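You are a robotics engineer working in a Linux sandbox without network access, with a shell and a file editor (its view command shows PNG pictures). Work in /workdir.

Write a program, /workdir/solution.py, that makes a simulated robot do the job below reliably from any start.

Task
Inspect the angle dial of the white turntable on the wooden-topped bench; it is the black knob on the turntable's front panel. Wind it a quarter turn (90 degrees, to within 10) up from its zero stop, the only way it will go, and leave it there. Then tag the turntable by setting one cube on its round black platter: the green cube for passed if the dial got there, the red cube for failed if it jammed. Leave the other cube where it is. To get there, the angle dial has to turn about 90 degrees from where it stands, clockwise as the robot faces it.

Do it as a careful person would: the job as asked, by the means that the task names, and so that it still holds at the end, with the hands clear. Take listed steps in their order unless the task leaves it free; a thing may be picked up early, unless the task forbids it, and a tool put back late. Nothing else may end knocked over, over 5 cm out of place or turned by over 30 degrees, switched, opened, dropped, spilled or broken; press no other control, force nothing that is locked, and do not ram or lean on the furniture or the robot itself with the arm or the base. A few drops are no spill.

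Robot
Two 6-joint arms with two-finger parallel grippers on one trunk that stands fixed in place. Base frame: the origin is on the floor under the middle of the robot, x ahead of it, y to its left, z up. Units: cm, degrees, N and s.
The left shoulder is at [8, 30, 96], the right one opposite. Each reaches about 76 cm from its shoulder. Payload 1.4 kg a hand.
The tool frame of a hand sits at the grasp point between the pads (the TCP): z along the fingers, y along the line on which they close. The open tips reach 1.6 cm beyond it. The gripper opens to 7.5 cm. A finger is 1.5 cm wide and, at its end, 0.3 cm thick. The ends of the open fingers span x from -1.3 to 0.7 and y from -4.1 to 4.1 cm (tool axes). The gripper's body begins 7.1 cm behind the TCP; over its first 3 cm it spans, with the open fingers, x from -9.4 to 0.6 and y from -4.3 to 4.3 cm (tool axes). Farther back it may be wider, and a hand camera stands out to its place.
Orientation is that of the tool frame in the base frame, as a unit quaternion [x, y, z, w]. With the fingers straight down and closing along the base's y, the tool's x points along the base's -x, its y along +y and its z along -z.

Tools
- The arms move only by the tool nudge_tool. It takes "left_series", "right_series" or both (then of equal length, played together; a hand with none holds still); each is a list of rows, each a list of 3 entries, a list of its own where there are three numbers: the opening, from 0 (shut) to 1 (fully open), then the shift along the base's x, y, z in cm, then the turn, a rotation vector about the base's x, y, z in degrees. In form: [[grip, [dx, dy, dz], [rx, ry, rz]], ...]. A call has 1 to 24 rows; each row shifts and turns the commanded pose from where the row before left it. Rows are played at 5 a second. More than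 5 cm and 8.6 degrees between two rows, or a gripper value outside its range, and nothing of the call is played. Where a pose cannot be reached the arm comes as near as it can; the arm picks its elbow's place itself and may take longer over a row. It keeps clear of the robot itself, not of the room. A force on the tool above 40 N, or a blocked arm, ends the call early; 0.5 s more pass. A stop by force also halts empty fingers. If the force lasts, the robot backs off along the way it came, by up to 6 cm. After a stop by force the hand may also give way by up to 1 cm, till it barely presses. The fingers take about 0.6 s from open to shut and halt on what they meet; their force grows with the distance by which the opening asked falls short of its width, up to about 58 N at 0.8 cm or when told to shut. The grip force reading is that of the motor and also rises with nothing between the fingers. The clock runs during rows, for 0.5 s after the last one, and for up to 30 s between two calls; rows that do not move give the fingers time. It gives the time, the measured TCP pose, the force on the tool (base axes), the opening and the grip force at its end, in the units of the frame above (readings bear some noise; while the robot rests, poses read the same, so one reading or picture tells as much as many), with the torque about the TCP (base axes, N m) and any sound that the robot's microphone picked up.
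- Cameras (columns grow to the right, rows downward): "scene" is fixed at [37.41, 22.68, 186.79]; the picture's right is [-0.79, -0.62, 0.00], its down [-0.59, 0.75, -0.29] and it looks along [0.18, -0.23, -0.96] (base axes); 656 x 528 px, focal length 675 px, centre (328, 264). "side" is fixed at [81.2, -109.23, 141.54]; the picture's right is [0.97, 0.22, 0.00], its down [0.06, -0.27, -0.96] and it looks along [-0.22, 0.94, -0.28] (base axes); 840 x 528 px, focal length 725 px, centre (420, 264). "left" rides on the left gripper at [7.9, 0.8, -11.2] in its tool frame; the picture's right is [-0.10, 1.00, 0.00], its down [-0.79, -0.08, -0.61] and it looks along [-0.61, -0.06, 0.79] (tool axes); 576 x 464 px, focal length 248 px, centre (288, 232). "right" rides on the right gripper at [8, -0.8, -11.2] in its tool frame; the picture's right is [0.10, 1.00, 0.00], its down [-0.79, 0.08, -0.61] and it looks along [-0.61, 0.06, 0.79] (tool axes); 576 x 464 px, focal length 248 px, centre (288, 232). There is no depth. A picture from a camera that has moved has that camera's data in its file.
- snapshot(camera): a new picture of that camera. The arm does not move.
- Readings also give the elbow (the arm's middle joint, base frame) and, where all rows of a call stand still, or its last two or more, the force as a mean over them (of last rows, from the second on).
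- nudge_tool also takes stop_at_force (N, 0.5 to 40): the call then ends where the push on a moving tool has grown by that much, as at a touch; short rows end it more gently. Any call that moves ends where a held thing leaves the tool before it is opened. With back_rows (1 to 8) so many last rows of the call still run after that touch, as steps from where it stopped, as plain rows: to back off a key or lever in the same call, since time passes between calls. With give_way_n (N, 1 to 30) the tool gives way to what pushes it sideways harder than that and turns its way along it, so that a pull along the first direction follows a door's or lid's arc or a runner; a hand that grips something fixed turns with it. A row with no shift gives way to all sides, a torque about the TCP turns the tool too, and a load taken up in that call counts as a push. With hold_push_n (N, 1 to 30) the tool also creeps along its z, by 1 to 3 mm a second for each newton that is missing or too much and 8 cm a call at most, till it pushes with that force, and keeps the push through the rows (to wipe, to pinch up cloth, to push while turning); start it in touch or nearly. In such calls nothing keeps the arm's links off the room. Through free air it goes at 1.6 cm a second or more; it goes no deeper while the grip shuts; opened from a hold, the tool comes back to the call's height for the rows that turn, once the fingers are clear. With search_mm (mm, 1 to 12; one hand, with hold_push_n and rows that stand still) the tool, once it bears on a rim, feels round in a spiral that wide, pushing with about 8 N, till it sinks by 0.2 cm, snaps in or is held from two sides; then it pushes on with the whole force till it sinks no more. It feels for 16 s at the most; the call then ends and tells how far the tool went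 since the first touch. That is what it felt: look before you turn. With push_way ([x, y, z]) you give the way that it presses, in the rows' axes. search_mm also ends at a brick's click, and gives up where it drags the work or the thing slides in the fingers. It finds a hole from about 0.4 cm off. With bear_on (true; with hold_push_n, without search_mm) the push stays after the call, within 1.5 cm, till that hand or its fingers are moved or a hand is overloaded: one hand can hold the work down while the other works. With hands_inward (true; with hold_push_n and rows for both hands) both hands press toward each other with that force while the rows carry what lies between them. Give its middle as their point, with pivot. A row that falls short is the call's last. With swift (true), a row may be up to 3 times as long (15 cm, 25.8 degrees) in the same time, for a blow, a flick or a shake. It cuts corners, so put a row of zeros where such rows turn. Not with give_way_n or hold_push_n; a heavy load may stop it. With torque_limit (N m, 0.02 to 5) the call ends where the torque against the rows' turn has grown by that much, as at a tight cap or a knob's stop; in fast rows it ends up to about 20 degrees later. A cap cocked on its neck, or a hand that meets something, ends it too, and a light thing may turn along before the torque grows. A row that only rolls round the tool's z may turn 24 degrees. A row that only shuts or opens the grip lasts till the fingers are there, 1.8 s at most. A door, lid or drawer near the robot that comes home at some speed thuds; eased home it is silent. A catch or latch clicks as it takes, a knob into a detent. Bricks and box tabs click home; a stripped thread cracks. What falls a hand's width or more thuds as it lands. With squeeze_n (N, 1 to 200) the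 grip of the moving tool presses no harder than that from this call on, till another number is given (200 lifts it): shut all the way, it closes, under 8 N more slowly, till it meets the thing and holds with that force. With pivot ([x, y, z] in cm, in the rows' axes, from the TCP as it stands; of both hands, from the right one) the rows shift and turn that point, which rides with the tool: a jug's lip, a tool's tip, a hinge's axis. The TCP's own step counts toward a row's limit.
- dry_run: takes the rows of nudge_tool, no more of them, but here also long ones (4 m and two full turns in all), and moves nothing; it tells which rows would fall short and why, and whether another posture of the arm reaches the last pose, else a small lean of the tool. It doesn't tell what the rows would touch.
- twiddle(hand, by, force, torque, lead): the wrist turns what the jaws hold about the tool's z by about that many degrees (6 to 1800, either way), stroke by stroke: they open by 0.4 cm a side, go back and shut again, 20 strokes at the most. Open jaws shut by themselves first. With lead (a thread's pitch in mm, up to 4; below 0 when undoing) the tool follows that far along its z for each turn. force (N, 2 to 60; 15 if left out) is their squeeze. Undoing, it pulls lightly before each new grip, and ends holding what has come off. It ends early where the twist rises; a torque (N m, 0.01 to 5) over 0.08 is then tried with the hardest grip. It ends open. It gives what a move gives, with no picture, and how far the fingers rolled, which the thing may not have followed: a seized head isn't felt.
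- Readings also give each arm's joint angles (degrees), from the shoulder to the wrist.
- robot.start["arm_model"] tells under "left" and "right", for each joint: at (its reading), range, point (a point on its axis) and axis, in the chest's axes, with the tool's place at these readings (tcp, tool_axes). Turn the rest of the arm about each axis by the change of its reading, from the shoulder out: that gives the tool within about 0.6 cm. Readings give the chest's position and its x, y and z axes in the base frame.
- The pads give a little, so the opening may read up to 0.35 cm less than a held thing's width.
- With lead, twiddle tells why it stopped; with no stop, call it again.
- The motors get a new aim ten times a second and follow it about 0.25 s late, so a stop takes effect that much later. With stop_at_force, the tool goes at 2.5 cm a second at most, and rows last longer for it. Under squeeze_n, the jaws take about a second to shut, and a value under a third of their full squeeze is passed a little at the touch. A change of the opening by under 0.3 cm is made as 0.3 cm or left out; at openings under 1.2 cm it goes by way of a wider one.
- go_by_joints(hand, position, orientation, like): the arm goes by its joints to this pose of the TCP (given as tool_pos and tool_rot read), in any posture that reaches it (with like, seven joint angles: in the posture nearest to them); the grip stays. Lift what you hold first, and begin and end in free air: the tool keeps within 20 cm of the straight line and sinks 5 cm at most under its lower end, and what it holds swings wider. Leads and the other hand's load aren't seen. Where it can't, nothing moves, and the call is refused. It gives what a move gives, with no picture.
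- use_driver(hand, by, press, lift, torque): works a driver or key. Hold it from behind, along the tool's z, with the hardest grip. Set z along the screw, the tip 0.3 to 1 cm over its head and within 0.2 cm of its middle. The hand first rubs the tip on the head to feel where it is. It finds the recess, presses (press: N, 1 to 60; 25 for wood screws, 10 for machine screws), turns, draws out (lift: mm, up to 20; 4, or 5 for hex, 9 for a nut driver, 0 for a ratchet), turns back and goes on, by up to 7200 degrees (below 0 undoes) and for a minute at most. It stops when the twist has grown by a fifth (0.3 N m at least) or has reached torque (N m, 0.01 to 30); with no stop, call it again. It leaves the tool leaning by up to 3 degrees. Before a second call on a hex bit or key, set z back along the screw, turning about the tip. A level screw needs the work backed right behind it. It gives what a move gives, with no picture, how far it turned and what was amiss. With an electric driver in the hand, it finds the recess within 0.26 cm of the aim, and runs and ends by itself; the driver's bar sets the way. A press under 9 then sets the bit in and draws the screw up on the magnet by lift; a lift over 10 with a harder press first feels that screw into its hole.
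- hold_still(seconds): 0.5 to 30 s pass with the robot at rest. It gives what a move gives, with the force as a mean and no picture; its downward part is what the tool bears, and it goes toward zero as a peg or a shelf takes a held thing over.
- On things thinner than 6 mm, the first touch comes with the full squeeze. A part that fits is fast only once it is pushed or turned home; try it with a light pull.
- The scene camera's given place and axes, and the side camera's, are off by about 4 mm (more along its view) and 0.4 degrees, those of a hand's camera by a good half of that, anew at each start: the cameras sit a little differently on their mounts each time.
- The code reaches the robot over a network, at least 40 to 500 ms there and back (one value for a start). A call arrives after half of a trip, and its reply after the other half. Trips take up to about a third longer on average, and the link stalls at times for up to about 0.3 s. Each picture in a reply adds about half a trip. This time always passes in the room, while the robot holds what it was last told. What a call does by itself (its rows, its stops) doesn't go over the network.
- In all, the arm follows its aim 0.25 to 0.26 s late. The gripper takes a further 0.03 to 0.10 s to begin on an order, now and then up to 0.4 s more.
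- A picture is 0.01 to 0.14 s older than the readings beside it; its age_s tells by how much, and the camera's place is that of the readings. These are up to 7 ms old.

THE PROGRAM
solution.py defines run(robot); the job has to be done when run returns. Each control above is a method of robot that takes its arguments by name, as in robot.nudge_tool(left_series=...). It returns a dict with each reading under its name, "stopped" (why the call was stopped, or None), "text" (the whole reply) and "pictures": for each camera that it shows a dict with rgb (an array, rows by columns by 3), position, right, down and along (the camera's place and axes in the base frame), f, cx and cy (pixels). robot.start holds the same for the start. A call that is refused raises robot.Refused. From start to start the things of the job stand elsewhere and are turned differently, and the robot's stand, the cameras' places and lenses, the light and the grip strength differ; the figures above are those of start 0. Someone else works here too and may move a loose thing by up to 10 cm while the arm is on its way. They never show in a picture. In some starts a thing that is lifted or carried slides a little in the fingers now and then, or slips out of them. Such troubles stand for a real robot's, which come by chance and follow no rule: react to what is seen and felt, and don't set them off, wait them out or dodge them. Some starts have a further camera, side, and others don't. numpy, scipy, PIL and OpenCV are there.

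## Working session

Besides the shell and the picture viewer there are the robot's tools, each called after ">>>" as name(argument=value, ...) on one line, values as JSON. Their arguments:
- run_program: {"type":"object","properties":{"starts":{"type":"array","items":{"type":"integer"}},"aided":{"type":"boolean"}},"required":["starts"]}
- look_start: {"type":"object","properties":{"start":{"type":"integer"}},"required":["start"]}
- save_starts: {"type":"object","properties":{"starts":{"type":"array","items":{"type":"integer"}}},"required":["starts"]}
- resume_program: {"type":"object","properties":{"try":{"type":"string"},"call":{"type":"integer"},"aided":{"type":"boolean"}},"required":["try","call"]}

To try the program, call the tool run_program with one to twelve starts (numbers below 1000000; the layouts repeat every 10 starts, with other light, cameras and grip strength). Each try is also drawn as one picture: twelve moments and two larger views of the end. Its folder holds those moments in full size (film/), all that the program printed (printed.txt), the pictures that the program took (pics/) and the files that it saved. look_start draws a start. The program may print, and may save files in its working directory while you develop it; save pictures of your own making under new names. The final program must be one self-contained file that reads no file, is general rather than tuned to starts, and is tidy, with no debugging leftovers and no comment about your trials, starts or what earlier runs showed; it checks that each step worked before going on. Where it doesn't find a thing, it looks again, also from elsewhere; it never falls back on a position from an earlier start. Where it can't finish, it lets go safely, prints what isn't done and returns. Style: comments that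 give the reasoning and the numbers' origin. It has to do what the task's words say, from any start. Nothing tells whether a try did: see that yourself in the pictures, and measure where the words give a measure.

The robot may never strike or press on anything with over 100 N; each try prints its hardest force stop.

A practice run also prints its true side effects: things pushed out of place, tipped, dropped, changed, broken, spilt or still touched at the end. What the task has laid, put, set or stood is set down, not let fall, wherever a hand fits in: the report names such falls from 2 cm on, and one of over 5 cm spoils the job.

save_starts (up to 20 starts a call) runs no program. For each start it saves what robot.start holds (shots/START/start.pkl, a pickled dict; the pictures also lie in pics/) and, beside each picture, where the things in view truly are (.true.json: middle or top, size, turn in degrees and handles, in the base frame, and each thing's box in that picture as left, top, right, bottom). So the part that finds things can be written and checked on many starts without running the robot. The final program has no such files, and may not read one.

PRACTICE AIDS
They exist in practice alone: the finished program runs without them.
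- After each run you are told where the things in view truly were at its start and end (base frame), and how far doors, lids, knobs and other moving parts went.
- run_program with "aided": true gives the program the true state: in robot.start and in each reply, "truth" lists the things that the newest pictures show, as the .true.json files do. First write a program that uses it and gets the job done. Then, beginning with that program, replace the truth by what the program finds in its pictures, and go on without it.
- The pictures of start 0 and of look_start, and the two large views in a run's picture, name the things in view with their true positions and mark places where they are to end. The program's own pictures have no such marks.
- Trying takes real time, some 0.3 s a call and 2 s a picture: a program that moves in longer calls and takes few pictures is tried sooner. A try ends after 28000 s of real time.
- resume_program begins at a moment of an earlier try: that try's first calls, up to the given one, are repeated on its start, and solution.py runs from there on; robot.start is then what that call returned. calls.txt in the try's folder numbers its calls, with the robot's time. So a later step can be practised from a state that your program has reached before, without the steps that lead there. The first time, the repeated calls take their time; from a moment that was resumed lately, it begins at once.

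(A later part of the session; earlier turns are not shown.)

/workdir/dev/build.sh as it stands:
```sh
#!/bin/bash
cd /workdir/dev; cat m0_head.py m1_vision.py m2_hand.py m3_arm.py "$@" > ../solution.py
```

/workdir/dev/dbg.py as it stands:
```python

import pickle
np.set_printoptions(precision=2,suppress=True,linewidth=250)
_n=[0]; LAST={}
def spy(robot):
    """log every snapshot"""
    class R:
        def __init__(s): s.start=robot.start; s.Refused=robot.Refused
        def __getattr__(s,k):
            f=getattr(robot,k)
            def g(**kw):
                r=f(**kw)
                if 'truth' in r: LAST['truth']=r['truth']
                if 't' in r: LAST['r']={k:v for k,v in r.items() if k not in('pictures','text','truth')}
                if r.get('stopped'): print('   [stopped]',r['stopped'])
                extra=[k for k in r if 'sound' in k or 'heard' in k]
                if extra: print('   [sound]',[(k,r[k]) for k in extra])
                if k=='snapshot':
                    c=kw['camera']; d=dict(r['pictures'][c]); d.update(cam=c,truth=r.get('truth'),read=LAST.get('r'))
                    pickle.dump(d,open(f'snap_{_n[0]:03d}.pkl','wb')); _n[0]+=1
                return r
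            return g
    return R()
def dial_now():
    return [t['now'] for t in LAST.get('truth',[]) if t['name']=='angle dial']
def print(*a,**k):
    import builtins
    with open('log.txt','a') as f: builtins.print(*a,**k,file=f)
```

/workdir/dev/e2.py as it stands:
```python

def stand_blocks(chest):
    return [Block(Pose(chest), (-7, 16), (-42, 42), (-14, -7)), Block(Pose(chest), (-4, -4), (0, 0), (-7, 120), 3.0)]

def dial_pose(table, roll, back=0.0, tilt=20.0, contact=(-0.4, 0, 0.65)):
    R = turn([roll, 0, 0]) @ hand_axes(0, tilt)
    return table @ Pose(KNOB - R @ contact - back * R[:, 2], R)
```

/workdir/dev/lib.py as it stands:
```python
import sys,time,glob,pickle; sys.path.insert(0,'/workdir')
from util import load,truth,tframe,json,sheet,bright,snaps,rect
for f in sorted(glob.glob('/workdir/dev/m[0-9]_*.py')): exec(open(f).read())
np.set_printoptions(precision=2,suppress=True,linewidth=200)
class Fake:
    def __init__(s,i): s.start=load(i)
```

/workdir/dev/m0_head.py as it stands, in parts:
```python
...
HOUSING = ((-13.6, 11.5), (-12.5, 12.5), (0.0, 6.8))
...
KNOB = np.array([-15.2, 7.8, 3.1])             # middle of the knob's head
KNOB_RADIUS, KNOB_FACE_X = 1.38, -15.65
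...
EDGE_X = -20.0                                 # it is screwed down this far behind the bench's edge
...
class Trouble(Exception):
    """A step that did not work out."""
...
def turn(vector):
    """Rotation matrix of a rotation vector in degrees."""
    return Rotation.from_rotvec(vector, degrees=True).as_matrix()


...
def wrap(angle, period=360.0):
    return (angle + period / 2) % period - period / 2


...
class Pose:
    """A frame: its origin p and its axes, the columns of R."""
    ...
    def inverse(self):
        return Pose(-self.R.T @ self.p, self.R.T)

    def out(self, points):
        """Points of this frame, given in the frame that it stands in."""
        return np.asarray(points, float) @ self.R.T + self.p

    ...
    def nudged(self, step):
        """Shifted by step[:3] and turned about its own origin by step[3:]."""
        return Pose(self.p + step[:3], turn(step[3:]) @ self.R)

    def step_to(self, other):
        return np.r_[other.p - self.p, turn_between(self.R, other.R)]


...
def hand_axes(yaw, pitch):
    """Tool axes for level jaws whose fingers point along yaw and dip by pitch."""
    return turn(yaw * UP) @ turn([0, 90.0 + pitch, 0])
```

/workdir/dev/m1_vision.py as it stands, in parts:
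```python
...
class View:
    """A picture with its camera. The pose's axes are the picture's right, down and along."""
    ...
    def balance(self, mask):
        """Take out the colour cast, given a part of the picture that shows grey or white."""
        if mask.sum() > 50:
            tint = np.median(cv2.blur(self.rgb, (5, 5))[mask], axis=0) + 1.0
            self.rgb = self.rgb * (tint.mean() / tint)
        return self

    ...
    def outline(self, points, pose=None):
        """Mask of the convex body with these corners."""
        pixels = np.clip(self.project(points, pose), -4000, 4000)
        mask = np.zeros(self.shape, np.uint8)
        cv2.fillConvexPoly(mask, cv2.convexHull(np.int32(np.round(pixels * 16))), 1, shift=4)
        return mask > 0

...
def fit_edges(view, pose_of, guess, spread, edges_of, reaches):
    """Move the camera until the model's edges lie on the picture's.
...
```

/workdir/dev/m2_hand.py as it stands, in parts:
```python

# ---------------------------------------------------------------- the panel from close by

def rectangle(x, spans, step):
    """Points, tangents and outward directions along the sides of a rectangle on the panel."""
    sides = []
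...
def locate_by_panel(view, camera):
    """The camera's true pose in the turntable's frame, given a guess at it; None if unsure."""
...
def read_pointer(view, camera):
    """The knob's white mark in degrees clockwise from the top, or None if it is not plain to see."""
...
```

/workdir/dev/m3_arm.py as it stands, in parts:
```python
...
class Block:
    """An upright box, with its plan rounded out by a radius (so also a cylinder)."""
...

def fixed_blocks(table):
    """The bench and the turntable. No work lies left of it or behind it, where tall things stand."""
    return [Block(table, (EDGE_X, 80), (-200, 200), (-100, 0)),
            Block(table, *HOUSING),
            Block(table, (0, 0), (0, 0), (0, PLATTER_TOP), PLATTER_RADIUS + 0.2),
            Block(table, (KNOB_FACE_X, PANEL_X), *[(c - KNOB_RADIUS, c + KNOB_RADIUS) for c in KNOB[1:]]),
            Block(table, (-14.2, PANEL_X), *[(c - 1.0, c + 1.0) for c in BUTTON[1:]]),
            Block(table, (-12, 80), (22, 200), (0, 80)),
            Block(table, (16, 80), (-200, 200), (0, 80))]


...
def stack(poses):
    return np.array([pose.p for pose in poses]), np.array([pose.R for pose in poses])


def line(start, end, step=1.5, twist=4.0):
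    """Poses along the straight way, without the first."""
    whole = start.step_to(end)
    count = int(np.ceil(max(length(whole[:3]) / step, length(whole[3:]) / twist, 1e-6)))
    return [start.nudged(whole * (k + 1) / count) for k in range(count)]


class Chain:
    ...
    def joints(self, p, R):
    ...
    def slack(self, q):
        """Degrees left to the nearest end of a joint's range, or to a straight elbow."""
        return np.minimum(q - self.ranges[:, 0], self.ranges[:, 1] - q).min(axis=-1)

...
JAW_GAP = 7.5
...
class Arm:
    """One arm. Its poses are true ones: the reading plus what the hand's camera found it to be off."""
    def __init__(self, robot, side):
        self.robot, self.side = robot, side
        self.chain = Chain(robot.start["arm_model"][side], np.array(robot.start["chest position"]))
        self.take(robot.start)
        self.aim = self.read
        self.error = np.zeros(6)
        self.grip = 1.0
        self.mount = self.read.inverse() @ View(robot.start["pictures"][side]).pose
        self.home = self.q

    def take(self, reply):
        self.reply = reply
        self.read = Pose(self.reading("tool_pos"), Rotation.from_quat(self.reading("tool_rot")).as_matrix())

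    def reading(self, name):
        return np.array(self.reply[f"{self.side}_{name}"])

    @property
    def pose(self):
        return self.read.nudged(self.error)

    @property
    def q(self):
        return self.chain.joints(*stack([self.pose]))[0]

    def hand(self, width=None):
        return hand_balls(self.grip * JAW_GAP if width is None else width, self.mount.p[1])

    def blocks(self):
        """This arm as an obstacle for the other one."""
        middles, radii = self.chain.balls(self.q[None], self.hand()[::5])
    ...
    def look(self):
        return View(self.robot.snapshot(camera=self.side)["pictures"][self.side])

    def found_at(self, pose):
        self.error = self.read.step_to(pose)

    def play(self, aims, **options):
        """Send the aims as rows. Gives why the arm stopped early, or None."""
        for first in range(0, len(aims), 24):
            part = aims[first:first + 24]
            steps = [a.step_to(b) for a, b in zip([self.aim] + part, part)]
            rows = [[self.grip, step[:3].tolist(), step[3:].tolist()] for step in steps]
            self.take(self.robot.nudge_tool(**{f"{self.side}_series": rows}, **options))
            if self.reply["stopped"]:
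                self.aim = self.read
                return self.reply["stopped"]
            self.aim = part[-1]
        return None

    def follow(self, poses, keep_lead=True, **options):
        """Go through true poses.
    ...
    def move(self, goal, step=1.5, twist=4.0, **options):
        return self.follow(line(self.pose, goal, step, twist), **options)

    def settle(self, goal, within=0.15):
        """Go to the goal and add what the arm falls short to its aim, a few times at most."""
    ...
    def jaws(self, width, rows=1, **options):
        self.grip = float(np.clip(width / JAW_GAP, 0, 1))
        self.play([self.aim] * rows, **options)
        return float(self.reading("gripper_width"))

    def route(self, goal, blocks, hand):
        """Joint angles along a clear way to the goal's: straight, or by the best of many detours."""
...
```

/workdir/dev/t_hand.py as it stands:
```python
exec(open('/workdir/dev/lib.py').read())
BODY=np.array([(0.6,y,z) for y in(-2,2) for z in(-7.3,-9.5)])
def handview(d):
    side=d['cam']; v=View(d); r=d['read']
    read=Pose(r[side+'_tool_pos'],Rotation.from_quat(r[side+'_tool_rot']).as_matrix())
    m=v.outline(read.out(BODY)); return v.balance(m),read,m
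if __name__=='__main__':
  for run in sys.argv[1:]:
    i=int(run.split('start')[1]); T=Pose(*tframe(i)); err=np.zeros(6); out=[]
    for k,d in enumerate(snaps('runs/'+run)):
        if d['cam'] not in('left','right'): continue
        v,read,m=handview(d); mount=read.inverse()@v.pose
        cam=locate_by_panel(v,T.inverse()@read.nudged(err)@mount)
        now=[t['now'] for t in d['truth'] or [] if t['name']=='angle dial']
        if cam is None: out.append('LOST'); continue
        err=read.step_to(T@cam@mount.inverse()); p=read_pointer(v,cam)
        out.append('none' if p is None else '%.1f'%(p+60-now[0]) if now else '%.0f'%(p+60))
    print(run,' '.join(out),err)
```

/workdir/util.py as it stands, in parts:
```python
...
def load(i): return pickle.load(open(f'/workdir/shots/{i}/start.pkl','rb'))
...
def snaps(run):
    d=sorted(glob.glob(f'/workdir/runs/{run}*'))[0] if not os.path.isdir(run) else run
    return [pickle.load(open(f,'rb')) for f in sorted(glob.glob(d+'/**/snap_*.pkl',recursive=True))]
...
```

View /workdir/v/a.png

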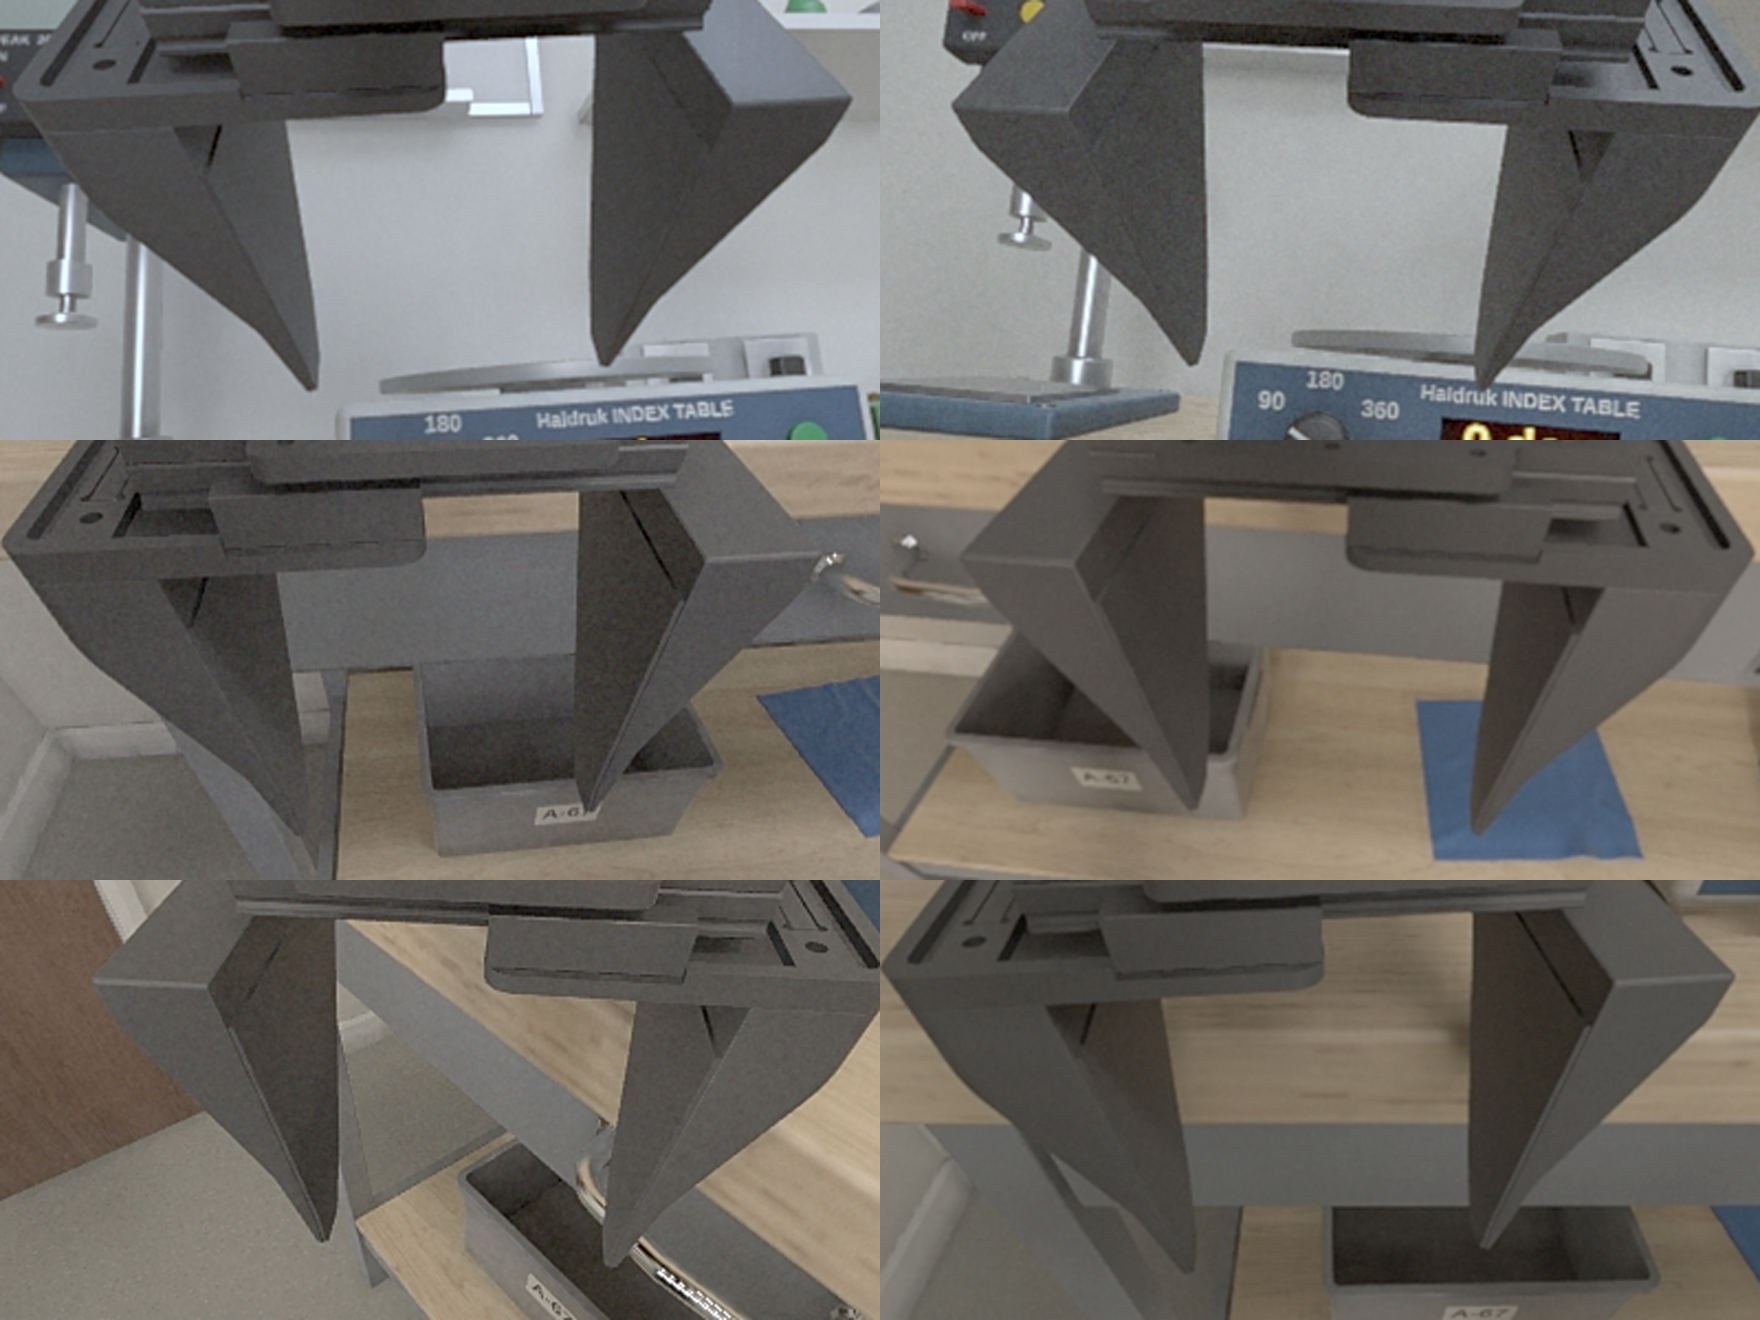

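```bash
cd /workdir && cat > /tmp/a.py <<'E'
__name__='x'
exec(open('/workdir/dev/t_hand.py').read())
def bp(v,mount,pix,axis,val):
    u=np.array([575-(80+(pix[0]+.5)/2.2-.5),463-(90+(pix[1]+.5)/2.2-.5)])
    ray=mount.R@np.r_[(u-v.centre)/v.f,1]
    return mount.p+ray*(val-mount.p[axis])/ray[axis]
d=snaps('runs/007_start2')[0]; v,read,m=handview(d); mount=read.inverse()@v.pose; print(mount.p)
for p in [(309,390),(255,330),(105,218),(17,95),(609,365),(660,298),(815,150),(850,98)]: print('outer',bp(v,mount,p,0,.65))
for p,y in [((317,386),3.75),((320,355),3.75),((287,122),3.75),((601,363),-3.75),((591,335),-3.75),((597,40),-3.75)]: print('inner',bp(v,mount,p,1,y))
d=snaps('runs/006_start1')[0]; v,read,m=handview(d); mount=read.inverse()@v.pose; print(mount.p)
for p in [(1190,365),(1140,300),(985,155),(953,105),(1486,386),(1535,325),(1690,212)]: print('outer',bp(v,mount,(p[0]-880,p[1]),0,.65))
for p,y in [((1199,362),3.75),((1206,335),3.75),((1202,45),3.75),((1478,382),-3.75),((1476,352),-3.75),((1506,125),-3.75)]: print('inner',bp(v,mount,(p[0]-880,p[1]),1,y))
E
python /tmp/a.py
```

```text
[  7.97   0.8  -11.24]
outer [0.65 3.85 1.07]
outer [ 0.65  4.44 -1.64]
outer [ 0.65  5.93 -5.01]
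outer [ 0.65  5.99 -7.22]
outer [ 0.65 -4.02  1.07]
outer [ 0.65 -4.58 -1.68]
outer [ 0.65 -6.15 -5.54]
outer [ 0.65 -6.2  -6.51]
inner [0.3  3.75 1.48]
inner [-0.76  3.75  1.59]
inner [-4.22  3.75 -3.52]
inner [ 0.7  -3.75  0.85]
inner [-0.28 -3.75  0.96]
inner [-4.51 -3.75 -5.05]
[  7.99  -0.82 -11.12]
outer [0.65 3.86 1.19]
outer [ 0.65  4.44 -1.49]
outer [ 0.65  6.08 -5.31]
outer [ 0.65  6.1  -6.26]
outer [ 0.65 -3.88  1.02]
outer [ 0.65 -4.36 -1.66]
outer [ 0.65 -5.94 -5.  ]
inner [0.37 3.75 1.47]
inner [-0.48  3.75  1.39]
inner [-4.86  3.75 -4.64]
inner [ 0.38 -3.75  1.31]
inner [-0.56 -3.75  1.3 ]
inner [-4.07 -3.75 -3.41]
```

```bash
cd /workdir && cat > /tmp/a.py <<'E'
__name__='x'
exec(open('/workdir/dev/t_hand.py').read())
SEG=np.array([[(0.65,0.22,1.1),(0.65,0.70,-1.6)],[(0.65,0.70,-1.6),(0.65,2.27,-5.2)],[(-0.55,0,1.35),(-4.4,0,-4.1)]])
def finger_edges(width,SEG=SEG):
    P,T,O=[],[],[]
    for side in(-1,1):
        for (a,b),way in zip(SEG,(1,1,-1)):
            s=np.linspace(0.08,0.92,12)[:,None]
            P.append((a+s*(b-a)+[0,width/2,0])*[1,side,1]); T.append(np.tile((b-a)*[1,side,1],(12,1))); O.append(np.tile([0,way*side,0],(12,1)))
    return [np.concatenate(x).astype(float) for x in(P,T,O)]
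def fit(v,mount,w,SEG=SEG):
    e=finger_edges(w,SEG); im=np.log(v.grey+6)
    return fit_edges(v,mount.nudged,np.zeros(6),np.array([.4,.4,.4,.3,.3,.3]),lambda p:[(im,0.1,*e)],(12,7,4,2))
X={'left':[],'right':[]}
for i in range(60):
    s=load(i)
    for side in X:
        v=View(s['pictures'][side]); read=Pose(s[side+'_tool_pos'],Rotation.from_quat(s[side+'_tool_rot']).as_matrix())
        mount=read.inverse()@v.pose
        x,sh=fit(v,mount,7.5); X[side].append([*x,sh[0],*mount.p])
for side in X:
    A=np.array(X[side]); print(side,np.sort(A[:,6])[[0,3,6,15,30,50]]); A=A[A[:,6]>.7]; print(len(A),A.mean(0),'\n',A.std(0),'\n',abs(A).max(0))
for run in '006_start0 006_start1 007_start2 007_start3 007_start4 007_start6'.split():
    i=int(run[-1]); S=snaps('runs/'+run); side=S[0]['cam']; print(run,np.array(X[side][i][:7]))
    for k in(0,1,-1):
        v,read,m=handview(S[k]); x,sh=fit(v,read.inverse()@v.pose,S[k]['read'][side+'_gripper_width']); print('           ',x,sh)
E
python /tmp/a.py
```

```text
left [0.4  0.5  0.6  0.75 0.79 0.83]
47 [  0.01  -0.04  -0.25   0.04  -0.14   0.     0.8    7.95   0.79 -11.18] 
 [0.2  0.13 0.17 0.11 0.06 0.06 0.03 0.03 0.03 0.02] 
 [ 0.56  0.27  0.61  0.29  0.37  0.13  0.86  8.    0.84 11.21]
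right [0.36 0.49 0.56 0.64 0.74 0.83]
39 [ -0.02  -0.    -0.3   -0.04  -0.09  -0.01   0.79   7.94  -0.78 -11.12] 
 [0.19 0.15 0.25 0.09 0.06 0.05 0.07 0.06 0.07 0.02] 
 [ 0.38  0.44  1.05  0.18  0.27  0.12  0.93  8.04  0.88 11.16]
006_start0 [ 0.09 -0.25 -0.3   0.11 -0.12 -0.01  0.78]
            [ 0.05 -0.28 -0.22  0.17 -0.09 -0.04] [0.99]
            [-0.06 -0.28 -0.05  0.21 -0.04 -0.04] [0.94]
            [-0.12 -0.29 -0.02  0.23  0.01 -0.04] [0.97]
006_start1 [ 0.18 -0.01 -0.21 -0.1   0.    0.06  0.92]
            [ 0.07 -0.03 -0.2   0.02  0.02 -0.04] [1.]
            [ 0.01 -0.09 -0.04 -0.09  0.02  0.04] [0.93]
            [-0.02  0.   -0.06 -0.05  0.06  0.04] [0.88]
007_start2 [-0.01  0.06 -0.    0.05 -0.1  -0.03  0.83]
            [-0.02  0.04  0.08 -0.14 -0.01  0.08] [1.]
            [-0.12  0.02  0.24 -0.09  0.01 -0.02] [0.88]
            [-0.08 -0.03  0.16 -0.11 -0.    0.06] [0.82]
007_start3 [ 0.34  0.1  -0.28 -0.16 -0.22  0.11  0.85]
            [ 0.29  0.06 -0.27 -0.08 -0.07  0.06] [0.96]
            [ 0.18  0.   -0.02 -0.08  0.02  0.02] [0.79]
            [ 0.18  0.07 -0.12 -0.16 -0.03  0.06] [0.88]
007_start4 [ 0.18  0.03 -0.08  0.23 -0.15 -0.1   0.81]
            [ 0.15  0.09 -0.09  0.21 -0.1  -0.09] [0.9]
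            [ 0.1   0.07  0.07  0.11 -0.04  0.  ] [0.82]
            [ 0.05  0.07  0.1   0.14 -0.07 -0.06] [0.96]
007_start6 [-0.    0.08 -0.19  0.14 -0.15 -0.07  0.81]
            [-0.06  0.11 -0.2   0.08 -0.09 -0.03] [0.99]
            [-0.13  0.07  0.04  0.13 -0.05 -0.05] [0.86]
            [-0.18  0.03 -0.01  0.06  0.01 -0.03] [0.94]
```

```bash
cd /workdir && python - <<'E'
p='dev/m2_hand.py'; s=open(p).read()
s=s.replace('''

# ---------------------------------------------------------------- the panel from close by
''','''

# ---------------------------------------------------------------- what a hand's camera sees

# In the tool's frame: a patch of the grey gripper body, and a finger's outline (two outer edges
# and the inner one, with y counted from the pad), measured in the hand camera's picture.
BODY = np.array([(0.6, y, z) for y in (-2, 2) for z in (-7.3, -9.5)])
FINGER = np.array([[(0.65, 0.22, 1.3), (0.65, 0.7, -1.4)], [(0.65, 0.7, -1.4), (0.65, 2.27, -5.0)],
                   [(-0.55, 0.0, 1.55), (-4.4, 0.0, -3.9)]])


def locate_by_fingers(view, mount, width):
    """The camera's true place on the hand, and the share of the fingers' outline that bears it out."""
    shares = np.linspace(0.08, 0.92, 12)[:, None]
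    edges = [((a + shares * (b - a) + [0, width / 2, 0]) * [1, side, 1], np.tile((b - a) * [1, side, 1], (12, 1)),
              np.tile([0.0, way * side, 0.0], (12, 1)))
             for side in (-1, 1) for (a, b), way in zip(FINGER, (1, 1, -1))]
    group = (np.log(view.grey + 6.0), 0.1, *map(np.concatenate, zip(*edges)))
    x, share = fit_edges(view, mount.nudged, np.zeros(6), np.repeat([0.4, 0.3], 3), lambda pose: [group],
                         (12, 7, 4, 2))
    return mount.nudged(x), share[0]

''')
open(p,'w').write(s)

p='dev/m3_arm.py'; s=open(p).read()
s=s.replace('''        self.mount = self.read.inverse() @ View(robot.start["pictures"][side]).pose
        self.home = self.q
''','''        self.given_mount = self.mount = self.read.inverse() @ View(robot.start["pictures"][side]).pose
        self.mount_share = 0.75
''')
s=s.replace('''        return View(self.robot.snapshot(camera=self.side)["pictures"][self.side])

    def found_at(self, pose):
        self.error = self.read.step_to(pose)
''','''        """A picture from this hand, posed where its camera is believed to be."""
        view = View(self.robot.snapshot(camera=self.side)["pictures"][self.side])
        view.balance(view.outline(BODY, self.mount))
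        if self.grip > 0.5:
            mount, share = locate_by_fingers(view, self.given_mount, self.width)
            if share > self.mount_share:
                self.mount, self.mount_share = mount, share
        view.pose = self.pose @ self.mount
        return view

    def found_at(self, camera):
        self.error = self.read.step_to(camera @ self.mount.inverse())
''')
s=s.replace('''    @property
    def q(self):''','''    @property
    def width(self):
        return float(self.reading("gripper_width"))

    @property
    def q(self):''')
s=s.replace('''        for first in range(0, len(aims), 24):
''','''        aims = [aim for a, b in zip([self.aim] + aims, aims) for aim in line(a, b, 4.5, 8.0)]
        for first in range(0, len(aims), 24):
''')
s=s.replace('''        return float(self.reading("gripper_width"))

    def route''','''        return self.width

    def route''')
s=s.replace('''def fixed_blocks(table):''','''def stand_blocks(chest):
    """The plate that the arms stand on, and the pole behind them."""
    return [Block(Pose(chest), (-7, 16), (-42, 42), (-14, -7)), Block(Pose(chest), (-4, -4), (0, 0), (-7, 120), 3.0)]


def fixed_blocks(table):''')
open(p,'w').write(s)
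E
cat > dev/m4_job.py <<'E'


# ---------------------------------------------------------------- the job

# Drawn back over its own base, an arm is out of the other's way and hides little of the bench.
REST = np.array([0.0, -25.0, 130.0, 35.0, 0.0, 0.0])
TALLEST = 9.0          # no loose thing on the bench is higher

DIAL_ZERO = -60.0      # where the mark stands at the zero stop, from the top
DIAL_GOAL = 90.0
KNOB_GAP = 4.2         # 0.7 cm of play on either side of the knob
KNOB_SQUEEZE = 10.0
KNOB_TORQUE = 0.2


def dial_pose(table, roll, back=0.0, tilt=20.0):
    """The hand at the knob, rolled about the knob's axis and drawn back along the fingers.

    The fingers dip by 20 degrees so that the camera under them clears the bench's edge. The
    point (-0.4, 0, 0.65) of the pads takes the head, which keeps the tips 0.6 cm off the panel.
    """
    R = turn([roll, 0, 0]) @ hand_axes(0, tilt)
    return table @ Pose(KNOB - R @ [-0.4, 0, 0.65] - back * R[:, 2], R)


class Job:
    def __init__(self, robot):
        self.robot = robot
        self.chest = np.array(robot.start["chest position"], float)
        self.arms = [Arm(robot, side) for side in ("left", "right")]
        self.table = None

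    def blocks(self, arm):
        """What this arm must always keep clear of."""
        other = self.arms[1 - self.arms.index(arm)]
        return stand_blocks(self.chest) + other.blocks() + (fixed_blocks(self.table) if self.table else [])

    def travel(self, arm, goal):
        """A long way, above all that may stand on the bench beside the turntable."""
        loose = [Block(self.table, (EDGE_X, 80), (-200, HOUSING[1][0]), (0, TALLEST))] if self.table else []
        arm.travel(goal, self.blocks(arm) + loose)

    def rest(self, arm):
        arm.error = np.zeros(6)
        self.travel(arm, REST)

    def fixed_view(self, camera):
        return View(self.robot.snapshot(camera=camera)["pictures"][camera])

    def find_turntable(self):
        for arm in self.arms:
            self.rest(arm)
        self.table = find_turntable(self.fixed_view("scene"), self.chest[2])

    # ------------------------------------------------------------ the dial

    def sight_panel(self, arm):
        """Correct the arm's pose by the panel. Gives whether that worked, and the mark's angle."""
        view = arm.look()
        camera = locate_by_panel(view, self.table.inverse() @ view.pose)
        if camera is None:
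            return False, None
        arm.found_at(self.table @ camera)
        return True, read_pointer(view, camera)

    def read_dial(self, arm, first):
        """The mark's angle, seen from the first pose or, failing that, from others."""
        others = [(0, 4, 20), (-12, 6, 25), (12, 6, 15), (0, 9, 30), (-10, 13, 25), (10, 12, 35)]
        for roll, back, tilt in [first] + [other for other in others if other[1] >= first[1]]:
            self.must(arm.move(dial_pose(self.table, roll, back, tilt)))
            mark = self.sight_panel(arm)[1]
            if mark is not None:
                return mark
        raise Trouble("the dial's mark cannot be made out")

    @staticmethod
    def must(stopped):
        if stopped:
            raise Trouble(f"the arm met something: {stopped}")

    def stroke(self, arm, by, squeeze, torque):
        """Take the knob, turn it by that much or till it resists, let go and draw back.

        Gives the roll at which it ended, and whether the fingers had the knob.
        """
        start = dial_pose(self.table, -by / 2)
        arm.grip = KNOB_GAP / JAW_GAP
        for goal, step in ((dial_pose(self.table, -by / 2, 3.0), 1.5), (start, 0.8)):
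            self.must(arm.move(goal, step))
            self.sight_panel(arm)
            self.must(arm.settle(goal))
        held = abs(arm.jaws(0, squeeze_n=squeeze) - 2 * KNOB_RADIUS) < 0.4
        note("shut", arm)
        if held:
            rolls = np.linspace(-by / 2, by / 2, 2 + int(abs(by) / 2.0))[1:]
            arm.follow([dial_pose(self.table, roll) for roll in rolls], torque_limit=torque)
            note("turned", arm)
        arm.jaws(KNOB_GAP)
        note("opened", arm)
        across = self.table.R.T @ arm.pose.R[:, 1]
        return float(np.degrees(np.arctan2(across[2], across[1]))), held

    def wind_dial(self):
        """Wind the dial a quarter turn. Gives True if it got there and False if it jammed."""
        poses = stack([dial_pose(self.table, roll, back) for roll in (-25, 0, 25) for back in (0, 9)])
        arm = max(self.arms, key=lambda arm: arm.chain.slack(arm.chain.joints(*poses)).min())
        self.travel(arm, dial_pose(self.table, 0, 9, 30))
        zero = self.read_dial(arm, (0, 9, 30))
        note(f"zero {zero:.1f}", arm)
        angle, stalls = 0.0, 0
        for _ in range(9):
            missing = DIAL_GOAL - angle
            if abs(missing) < 4 or stalls == 2:
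                break
            by = missing / np.ceil(abs(missing) / 50)
            roll, held = self.stroke(arm, by, KNOB_SQUEEZE, KNOB_TORQUE)
            before, angle = angle, wrap(self.read_dial(arm, (roll, 3.5, 20)) - zero)
            note(f"by {by:.1f} roll {roll:.1f} angle {angle:.1f}", arm)
            if held:
                stalls = stalls + 1 if abs(angle - before) < 3 else 0
        self.must(arm.move(dial_pose(self.table, 0, 9, 25)))
        self.rest(arm)
        return abs(DIAL_GOAL - angle) < 8
E
cat >> dev/dbg.py <<'E'
def note(tag,arm):
    print(f"{arm.reply['t']:6.1f} {arm.side[0]} {tag:28s}",'p',arm.pose.p,'err',arm.error,'F',arm.reading('ft_force'),'T',arm.reading('ft_torque'),'w',arm.width,arm.reading('finger_force'),dial_now())
E
cat > dev/e4.py <<'E'

def run(robot):
    job=Job(spy(robot))
    job.find_turntable()
    print('passed',job.wind_dial())
    job.fixed_view('scene')
E
dev/build.sh m4_job.py dbg.py e4.py && python -c "import solution"
```

```text
(no output)
```

>>> run_program(starts=[5,7,8,9], aided=true)

```text
start 5: the program crashed; ended at 48 s after 26 calls; force stops 1, the hardest at 40 N; side effects: none; picture: runs/008_start5/film.png
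truly, at the start (base frame, cm): angle dial middle [48.6, -29.1, 93.1], turned to -0.0 degrees (shut 0.0, open 120.0); cube middle [34.2, -54.0, 92.5], turned -82.0 degrees; turntable top top [53.6, -45.1, 98.3], turned 135.0 degrees; turntable start button middle [37.9, -41.7, 93.8], slid to -0.0 (shut 0.0, open 0.2); left instrument bench drawer middle [47.6, -50.6, 77.7], slid to 0.0 (shut 0.0, open 41.5); cube middle [19.4, -56.2, 92.5], turned 135.0 degrees; turntable platter middle [53.6, -45.1, 97.8], turned to 0.0 degrees (shut 0.0, open 360.0); battery pack middle [12.9, -63.9, 94.0], turned -132.0 degrees; battery charger middle [30.3, -72.7, 92.1], turned -135.0 degrees
truly, at the end (base frame, cm): angle dial middle [48.6, -29.1, 93.1], turned to 29.0 degrees (shut 0.0, open 120.0); cube middle [34.2, -54.0, 92.5], turned -82.0 degrees; turntable top top [53.6, -45.1, 98.3], turned 135.0 degrees; turntable start button middle [37.9, -41.7, 93.8], slid to -0.0 (shut 0.0, open 0.2); turntable platter middle [53.6, -45.1, 97.8], turned to 0.0 degrees (shut 0.0, open 360.0); left instrument bench drawer middle [47.6, -50.6, 77.7], slid to 0.0 (shut 0.0, open 41.5); cube middle [19.4, -56.2, 92.5], turned 135.0 degrees; battery pack middle [12.9, -63.9, 94.0], turned -132.0 degrees; force probe middle [80.8, -24.2, 113.0], slid to -0.0 (shut 0.0, open 10.0); battery charger middle [30.3, -72.7, 92.1], turned -135.0 degrees; force gauge switch middle [77.9, -18.1, 119.6], turned to -18.0 degrees (shut -18.0, open 18.0); turntable cord middle [56.5, -69.8, 90.9]
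truly, parts that move: angle dial turns from 0 (shut) to 120 (open) degrees: -0 at the start, -0 to 29 on the way, 29 at the end; turntable start button slides from 0 (shut) to 2 (open) mm: -0 at the start, -0 to -0 on the way, -0 at the end; left instrument bench drawer slides from 0 (shut) to 415 (open) mm: 0 at the start, 0 to 0 on the way, 0 at the end; turntable platter turns from 0 (shut) to 360 (open) degrees: 0 at the start, 0 to 0 on the way, 0 at the end; force probe slides from 0 (shut) to 100 (open) mm: -0 at the start, -0 to -0 on the way, -0 at the end; force gauge switch turns from -18 (shut) to 18 (open) degrees: -18 at the start, -18 to -18 on the way, -18 at the end; press lever turns from 0 (shut) to 90 (open) degrees: -0 at the start, -0 to -0 on the way, -0 at the end; zero button slides from 0 (shut) to 2 (open) mm: -0 at the start, -0 to -0 on the way, -0 at the end
Traceback (most recent call last):
  File "solution.py", line 878, in run
    print('passed',job.wind_dial())
                   ~~~~~~~~~~~~~^^
  File "solution.py", line 836, in wind_dial
    roll, held = self.stroke(arm, by, KNOB_SQUEEZE, KNOB_TORQUE)
                 ~~~~~~~~~~~^^^^^^^^^^^^^^^^^^^^^^^^^^^^^^^^^^^^
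  File "solution.py", line 809, in stroke
    self.must(arm.move(goal, step))
    ~~~~~~~~~^^^^^^^^^^^^^^^^^^^^^^
  File "solution.py", line 799, in must
    raise Trouble(f"the arm met something: {stopped}")
<run_path>.Trouble: the arm met something: stopped in row 4 (left hand): the force on the tool passed its limit at 40 N (the readings are from after the stop); the commanded pose is now the measured one

start 7: the program ran to its end; ended at 60 s after 35 calls; force stops 0; side effects: none; picture: runs/008_start7/film.png
truly, at the start (base frame, cm): angle dial middle [50.0, 13.8, 93.1], turned to -0.0 degrees (shut 0.0, open 120.0); cube middle [52.6, -16.3, 92.5], turned -102.0 degrees; turntable top top [64.8, 6.0, 98.3], turned -180.0 degrees; cube middle [48.2, -26.0, 92.5], turned -180.0 degrees; battery pack middle [49.0, -36.0, 94.0], turned -87.0 degrees; turntable start button middle [51.3, -2.7, 93.8], slid to -0.0 (shut 0.0, open 0.2); turntable platter middle [64.8, 6.0, 97.8], turned to 0.0 degrees (shut 0.0, open 360.0); battery charger middle [67.8, -30.0, 92.1], turned -90.0 degrees; force probe middle [69.2, 40.0, 113.0], slid to -0.0 (shut 0.0, open 10.0); zero button middle [63.8, 37.9, 119.9], slid to -0.0 (shut 0.0, open 0.2); force gauge switch middle [62.8, 42.2, 119.6], turned to -18.0 degrees (shut -18.0, open 18.0); left instrument bench drawer middle [64.4, -2.1, 77.7], slid to 0.0 (shut 0.0, open 41.5); kitchen scale middle [62.8, -57.0, 90.9], turned -88.0 degrees
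truly, at the end (base frame, cm): angle dial middle [50.0, 13.8, 93.1], turned to 90.5 degrees (shut 0.0, open 120.0); cube middle [52.6, -16.3, 92.5], turned -102.0 degrees; turntable top top [64.8, 6.0, 98.3], turned -180.0 degrees; cube middle [48.2, -26.0, 92.5], turned -180.0 degrees; battery pack middle [49.0, -36.0, 94.0], turned -87.0 degrees; turntable start button middle [51.3, -2.7, 93.8], slid to -0.0 (shut 0.0, open 0.2); battery charger middle [67.8, -30.0, 92.1], turned -90.0 degrees; zero button middle [63.8, 37.9, 119.9], slid to -0.0 (shut 0.0, open 0.2); force gauge switch middle [62.8, 42.2, 119.6], turned to -18.0 degrees (shut -18.0, open 18.0); turntable platter middle [64.8, 6.0, 97.8], turned to 0.0 degrees (shut 0.0, open 360.0); kitchen scale tare button middle [54.4, -62.8, 91.9], slid to -0.0 (shut 0.0, open 0.2); force probe middle [69.2, 40.0, 113.0], slid to -0.0 (shut 0.0, open 10.0); kitchen scale middle [62.8, -57.0, 90.9], turned -88.0 degrees
truly, parts that move: angle dial turns from 0 (shut) to 120 (open) degrees: -0 at the start, -0 to 90.5 on the way, 90.5 at the end; turntable start button slides from 0 (shut) to 2 (open) mm: -0 at the start, -0 to -0 on the way, -0 at the end; turntable platter turns from 0 (shut) to 360 (open) degrees: 0 at the start, 0 to 0 on the way, 0 at the end; force probe slides from 0 (shut) to 100 (open) mm: -0 at the start, -0 to -0 on the way, -0 at the end; zero button slides from 0 (shut) to 2 (open) mm: -0 at the start, -0 to -0 on the way, -0 at the end; force gauge switch turns from -18 (shut) to 18 (open) degrees: -18 at the start, -18 to -18 on the way, -18 at the end; left instrument bench drawer slides from 0 (shut) to 415 (open) mm: 0 at the start, 0 to 0 on the way, 0 at the end; kitchen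 scale tare button slides from 0 (shut) to 2 (open) mm: -0 at the start, -0 to -0 on the way, -0 at the end

start 8: the program ran to its end; ended at 59 s after 36 calls; force stops 0; side effects: none; picture: runs/008_start8/film.png
truly, at the start (base frame, cm): angle dial middle [60.0, 13.8, 93.1], turned to -0.0 degrees (shut 0.0, open 120.0); cube middle [62.2, -16.0, 92.5], turned 160.0 degrees; turntable top top [74.8, 6.0, 98.3], turned -180.0 degrees; cube middle [59.7, -26.0, 92.5], turned -180.0 degrees; battery pack middle [60.5, -36.0, 94.0], turned -87.0 degrees; turntable start button middle [61.3, -2.7, 93.8], slid to -0.0 (shut 0.0, open 0.2); battery charger middle [77.8, -30.0, 92.1], turned -90.0 degrees; kitchen scale middle [72.8, -57.0, 90.9], turned -88.0 degrees; turntable platter middle [74.8, 6.0, 97.8], turned to 0.0 degrees (shut 0.0, open 360.0)
truly, at the end (base frame, cm): angle dial middle [60.0, 13.8, 93.1], turned to 90.3 degrees (shut 0.0, open 120.0); cube middle [62.2, -16.0, 92.5], turned 160.0 degrees; turntable top top [74.8, 6.0, 98.3], turned -180.0 degrees; cube middle [59.7, -26.0, 92.5], turned -180.0 degrees; battery pack middle [60.5, -36.0, 94.0], turned -87.0 degrees; turntable start button middle [61.3, -2.7, 93.8], slid to -0.0 (shut 0.0, open 0.2); battery charger middle [77.8, -30.0, 92.1], turned -90.0 degrees
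truly, parts that move: angle dial turns from 0 (shut) to 120 (open) degrees: -0 at the start, -0 to 90.3 on the way, 90.3 at the end; turntable start button slides from 0 (shut) to 2 (open) mm: -0 at the start, -0 to -0 on the way, -0 at the end; turntable platter turns from 0 (shut) to 360 (open) degrees: 0 at the start, 0 to 0 on the way, 0 at the end; left instrument bench drawer slides from 0 (shut) to 415 (open) mm: 0 at the start, 0 to 0 on the way, 0 at the end; force probe slides from 0 (shut) to 100 (open) mm: -0 at the start, -0 to -0 on the way, -0 at the end; force gauge switch turns from -18 (shut) to 18 (open) degrees: -18 at the start, -18 to -18 on the way, -18 at the end; zero button slides from 0 (shut) to 2 (open) mm: -0 at the start, -0 to -0 on the way, -0 at the end

start 9: the program ran to its end; ended at 63 s after 37 calls; force stops 0; side effects: none; picture: runs/008_start9/film.png
truly, at the start (base frame, cm): angle dial middle [60.0, 13.8, 93.1], turned to -0.0 degrees (shut 0.0, open 120.0); cube middle [64.1, -17.5, 92.5], turned 53.0 degrees; turntable top top [74.8, 6.0, 98.3], turned -180.0 degrees; cube middle [62.0, -28.5, 92.5], turned -180.0 degrees; battery pack middle [62.8, -38.5, 94.0], turned -87.0 degrees; turntable start button middle [61.3, -2.7, 93.8], slid to -0.0 (shut 0.0, open 0.2); battery charger middle [77.8, -30.0, 92.1], turned -90.0 degrees; kitchen scale middle [72.8, -57.0, 90.9], turned -88.0 degrees; turntable platter middle [74.8, 6.0, 97.8], turned to 0.0 degrees (shut 0.0, open 360.0)
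truly, at the end (base frame, cm): angle dial middle [60.0, 13.8, 93.1], turned to 90.1 degrees (shut 0.0, open 120.0); cube middle [64.1, -17.5, 92.5], turned 53.0 degrees; turntable top top [74.8, 6.0, 98.3], turned -180.0 degrees; cube middle [62.0, -28.5, 92.5], turned -180.0 degrees; battery pack middle [62.8, -38.5, 94.0], turned -87.0 degrees; turntable start button middle [61.3, -2.7, 93.8], slid to -0.0 (shut 0.0, open 0.2); battery charger middle [77.8, -30.0, 92.1], turned -90.0 degrees
truly, parts that move: angle dial turns from 0 (shut) to 120 (open) degrees: -0 at the start, -0 to 90.1 on the way, 90.1 at the end; turntable start button slides from 0 (shut) to 2 (open) mm: -0 at the start, -0 to -0 on the way, -0 at the end; turntable platter turns from 0 (shut) to 360 (open) degrees: 0 at the start, 0 to 0 on the way, 0 at the end; left instrument bench drawer slides from 0 (shut) to 415 (open) mm: 0 at the start, 0 to 0 on the way, 0 at the end; zero button slides from 0 (shut) to 2 (open) mm: -0 at the start, -0 to -0 on the way, -0 at the end; force probe slides from 0 (shut) to 100 (open) mm: -0 at the start, -0 to -0 on the way, -0 at the end; force gauge switch turns from -18 (shut) to 18 (open) degrees: -18 at the start, -18 to -18 on the way, -18 at the end; press lever turns from 0 (shut) to 90 (open) degrees: -0 at the start, -0 to -0 on the way, -0 at the end
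```

```bash
cd /workdir && for s in 5 7; do cat runs/008_start$s/log.txt; echo; done; cat runs/008_start5/calls.txt | cut -c1-150
```

```text
  12.3 l zero -58.3                   p [ 44.8  -21.79  99.27] err [ 0.08 -0.12  1.27 -2.7  -3.29 -0.88] F [-2.4 13.8 -1.2] T [-0.7   0.11 -0.41] w 7.45 0.0 [-0.0]
  27.7 l shut                         p [ 48.7  -28.42  92.93] err [-0.44 -0.13  1.8  -3.36 -4.08 -2.04] F [-1.9  2.9  0.2] T [ 0.03  0.01 -0.03] w 2.8 10.3 [0.7]
  36.3 l turned                       p [ 48.32 -27.24  92.91] err [-0.44 -0.13  1.8  -3.36 -4.08 -2.04] F [-4.9  6.2  3.1] T [-0.23 -0.18  0.05] w 2.8 10.3 [29.0]
  37.5 l opened                       p [ 48.66 -27.69  93.42] err [-0.44 -0.13  1.8  -3.36 -4.08 -2.04] F [-1.6  0.7  2.7] T [ 0.    0.08 -0.01] w 4.2 0.0 [29.0]
  38.6 l by 45.0 roll 6.4 angle 28.3  p [ 48.99 -27.78  92.26] err [ 0.15 -0.76  3.68 -5.74 -4.87 -1.83] F [ 5.7 -8.7 -1.8] T [ 0.06  0.13 -0.02] w 4.2 0.0 [29.0]
   [stopped] stopped in row 4 (left hand): the force on the tool passed its limit at 40 N (the readings are from after the stop); the commanded pose is now the measured one

   8.5 l zero -58.4                   p [39.18 13.69 97.89] err [-1.13  0.02  0.04 -3.57  0.3   3.91] F [-2.4  2.3  0.8] T [ 0.1   0.1  -0.14] w 7.5 0.1 [-0.0]
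  17.8 l shut                         p [48.1  13.71 93.3 ] err [-0.96  0.02 -0.01 -4.29  0.23  2.32] F [-3.2  1.5  1.6] T [-0.06 -0.02 -0.11] w 2.79 10.2 [0.0]
  26.3 l turned                       p [48.11 13.77 93.46] err [-0.96  0.02 -0.01 -4.29  0.23  2.32] F [-5.4  3.2  0.2] T [-0.11 -0.11  0.  ] w 2.79 10.6 [44.3]
  27.3 l opened                       p [48.11 13.88 93.37] err [-0.96  0.02 -0.01 -4.29  0.23  2.32] F [-3.6  2.7 -0.3] T [-0.06  0.05 -0.01] w 4.19 0.1 [44.3]
  28.6 l by 45.0 roll 22.6 angle 43.2 p [45.42 13.6  93.98] err [-0.94  0.26 -0.27 -3.94 -1.48  2.54] F [ 2.9 -1.7 -1.9] T [-0.02 -0.04 -0.05] w 4.19 0.0 [44.3]
  42.7 l shut                         p [48.2  13.61 93.42] err [-0.98 -0.01 -0.02 -4.34  0.23  2.3 ] F [ 0.9 -0.4  0.5] T [-0.01  0.02 -0.08] w 2.76 11.3 [44.0]
   [sound] [('heard', 'click')]
  52.1 l turned                       p [48.1  13.54 93.6 ] err [-0.98 -0.01 -0.02 -4.34  0.23  2.3 ] F [-0.5  1.1 -0.3] T [-0.03 -0.07  0.05] w 2.76 10.6 [90.5]
  53.0 l opened                       p [47.94 13.81 93.35] err [-0.98 -0.01 -0.02 -4.34  0.23  2.3 ] F [-2.4  1.7  0.5] T [-0.08 -0.04 -0.09] w 4.15 0.1 [90.5]
  54.3 l by 46.8 roll 22.5 angle 89.0 p [44.91 13.74 93.49] err [-0.92  0.28 -0.25 -3.95 -1.44  2.7 ] F [ 2.9 -0.5 -1.1] T [-0.03 -0.04 -0.11] w 4.15 0.0 [90.5]
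passed True

1 2.6 s nudge_tool
2 5.2 s nudge_tool
3 5.5 s snapshot
4 11.1 s nudge_tool
5 12.3 s nudge_tool
6 12.6 s snapshot
7 15.1 s nudge_tool
8 15.4 s snapshot
9 17.9 s nudge_tool
10 18.9 s nudge_tool
11 19.9 s nudge_tool
12 21.5 s nudge_tool
13 21.9 s snapshot
14 23.9 s nudge_tool
15 24.9 s nudge_tool
16 27.7 s nudge_tool
17 36.3 s nudge_tool
18 37.5 s nudge_tool
19 38.6 s nudge_tool
20 38.9 s snapshot
21 41.4 s nudge_tool
22 41.7 s snapshot
23 44.0 s nudge_tool
24 45.0 s nudge_tool
25 46.0 s nudge_tool
26 47.5 s nudge_tool
```

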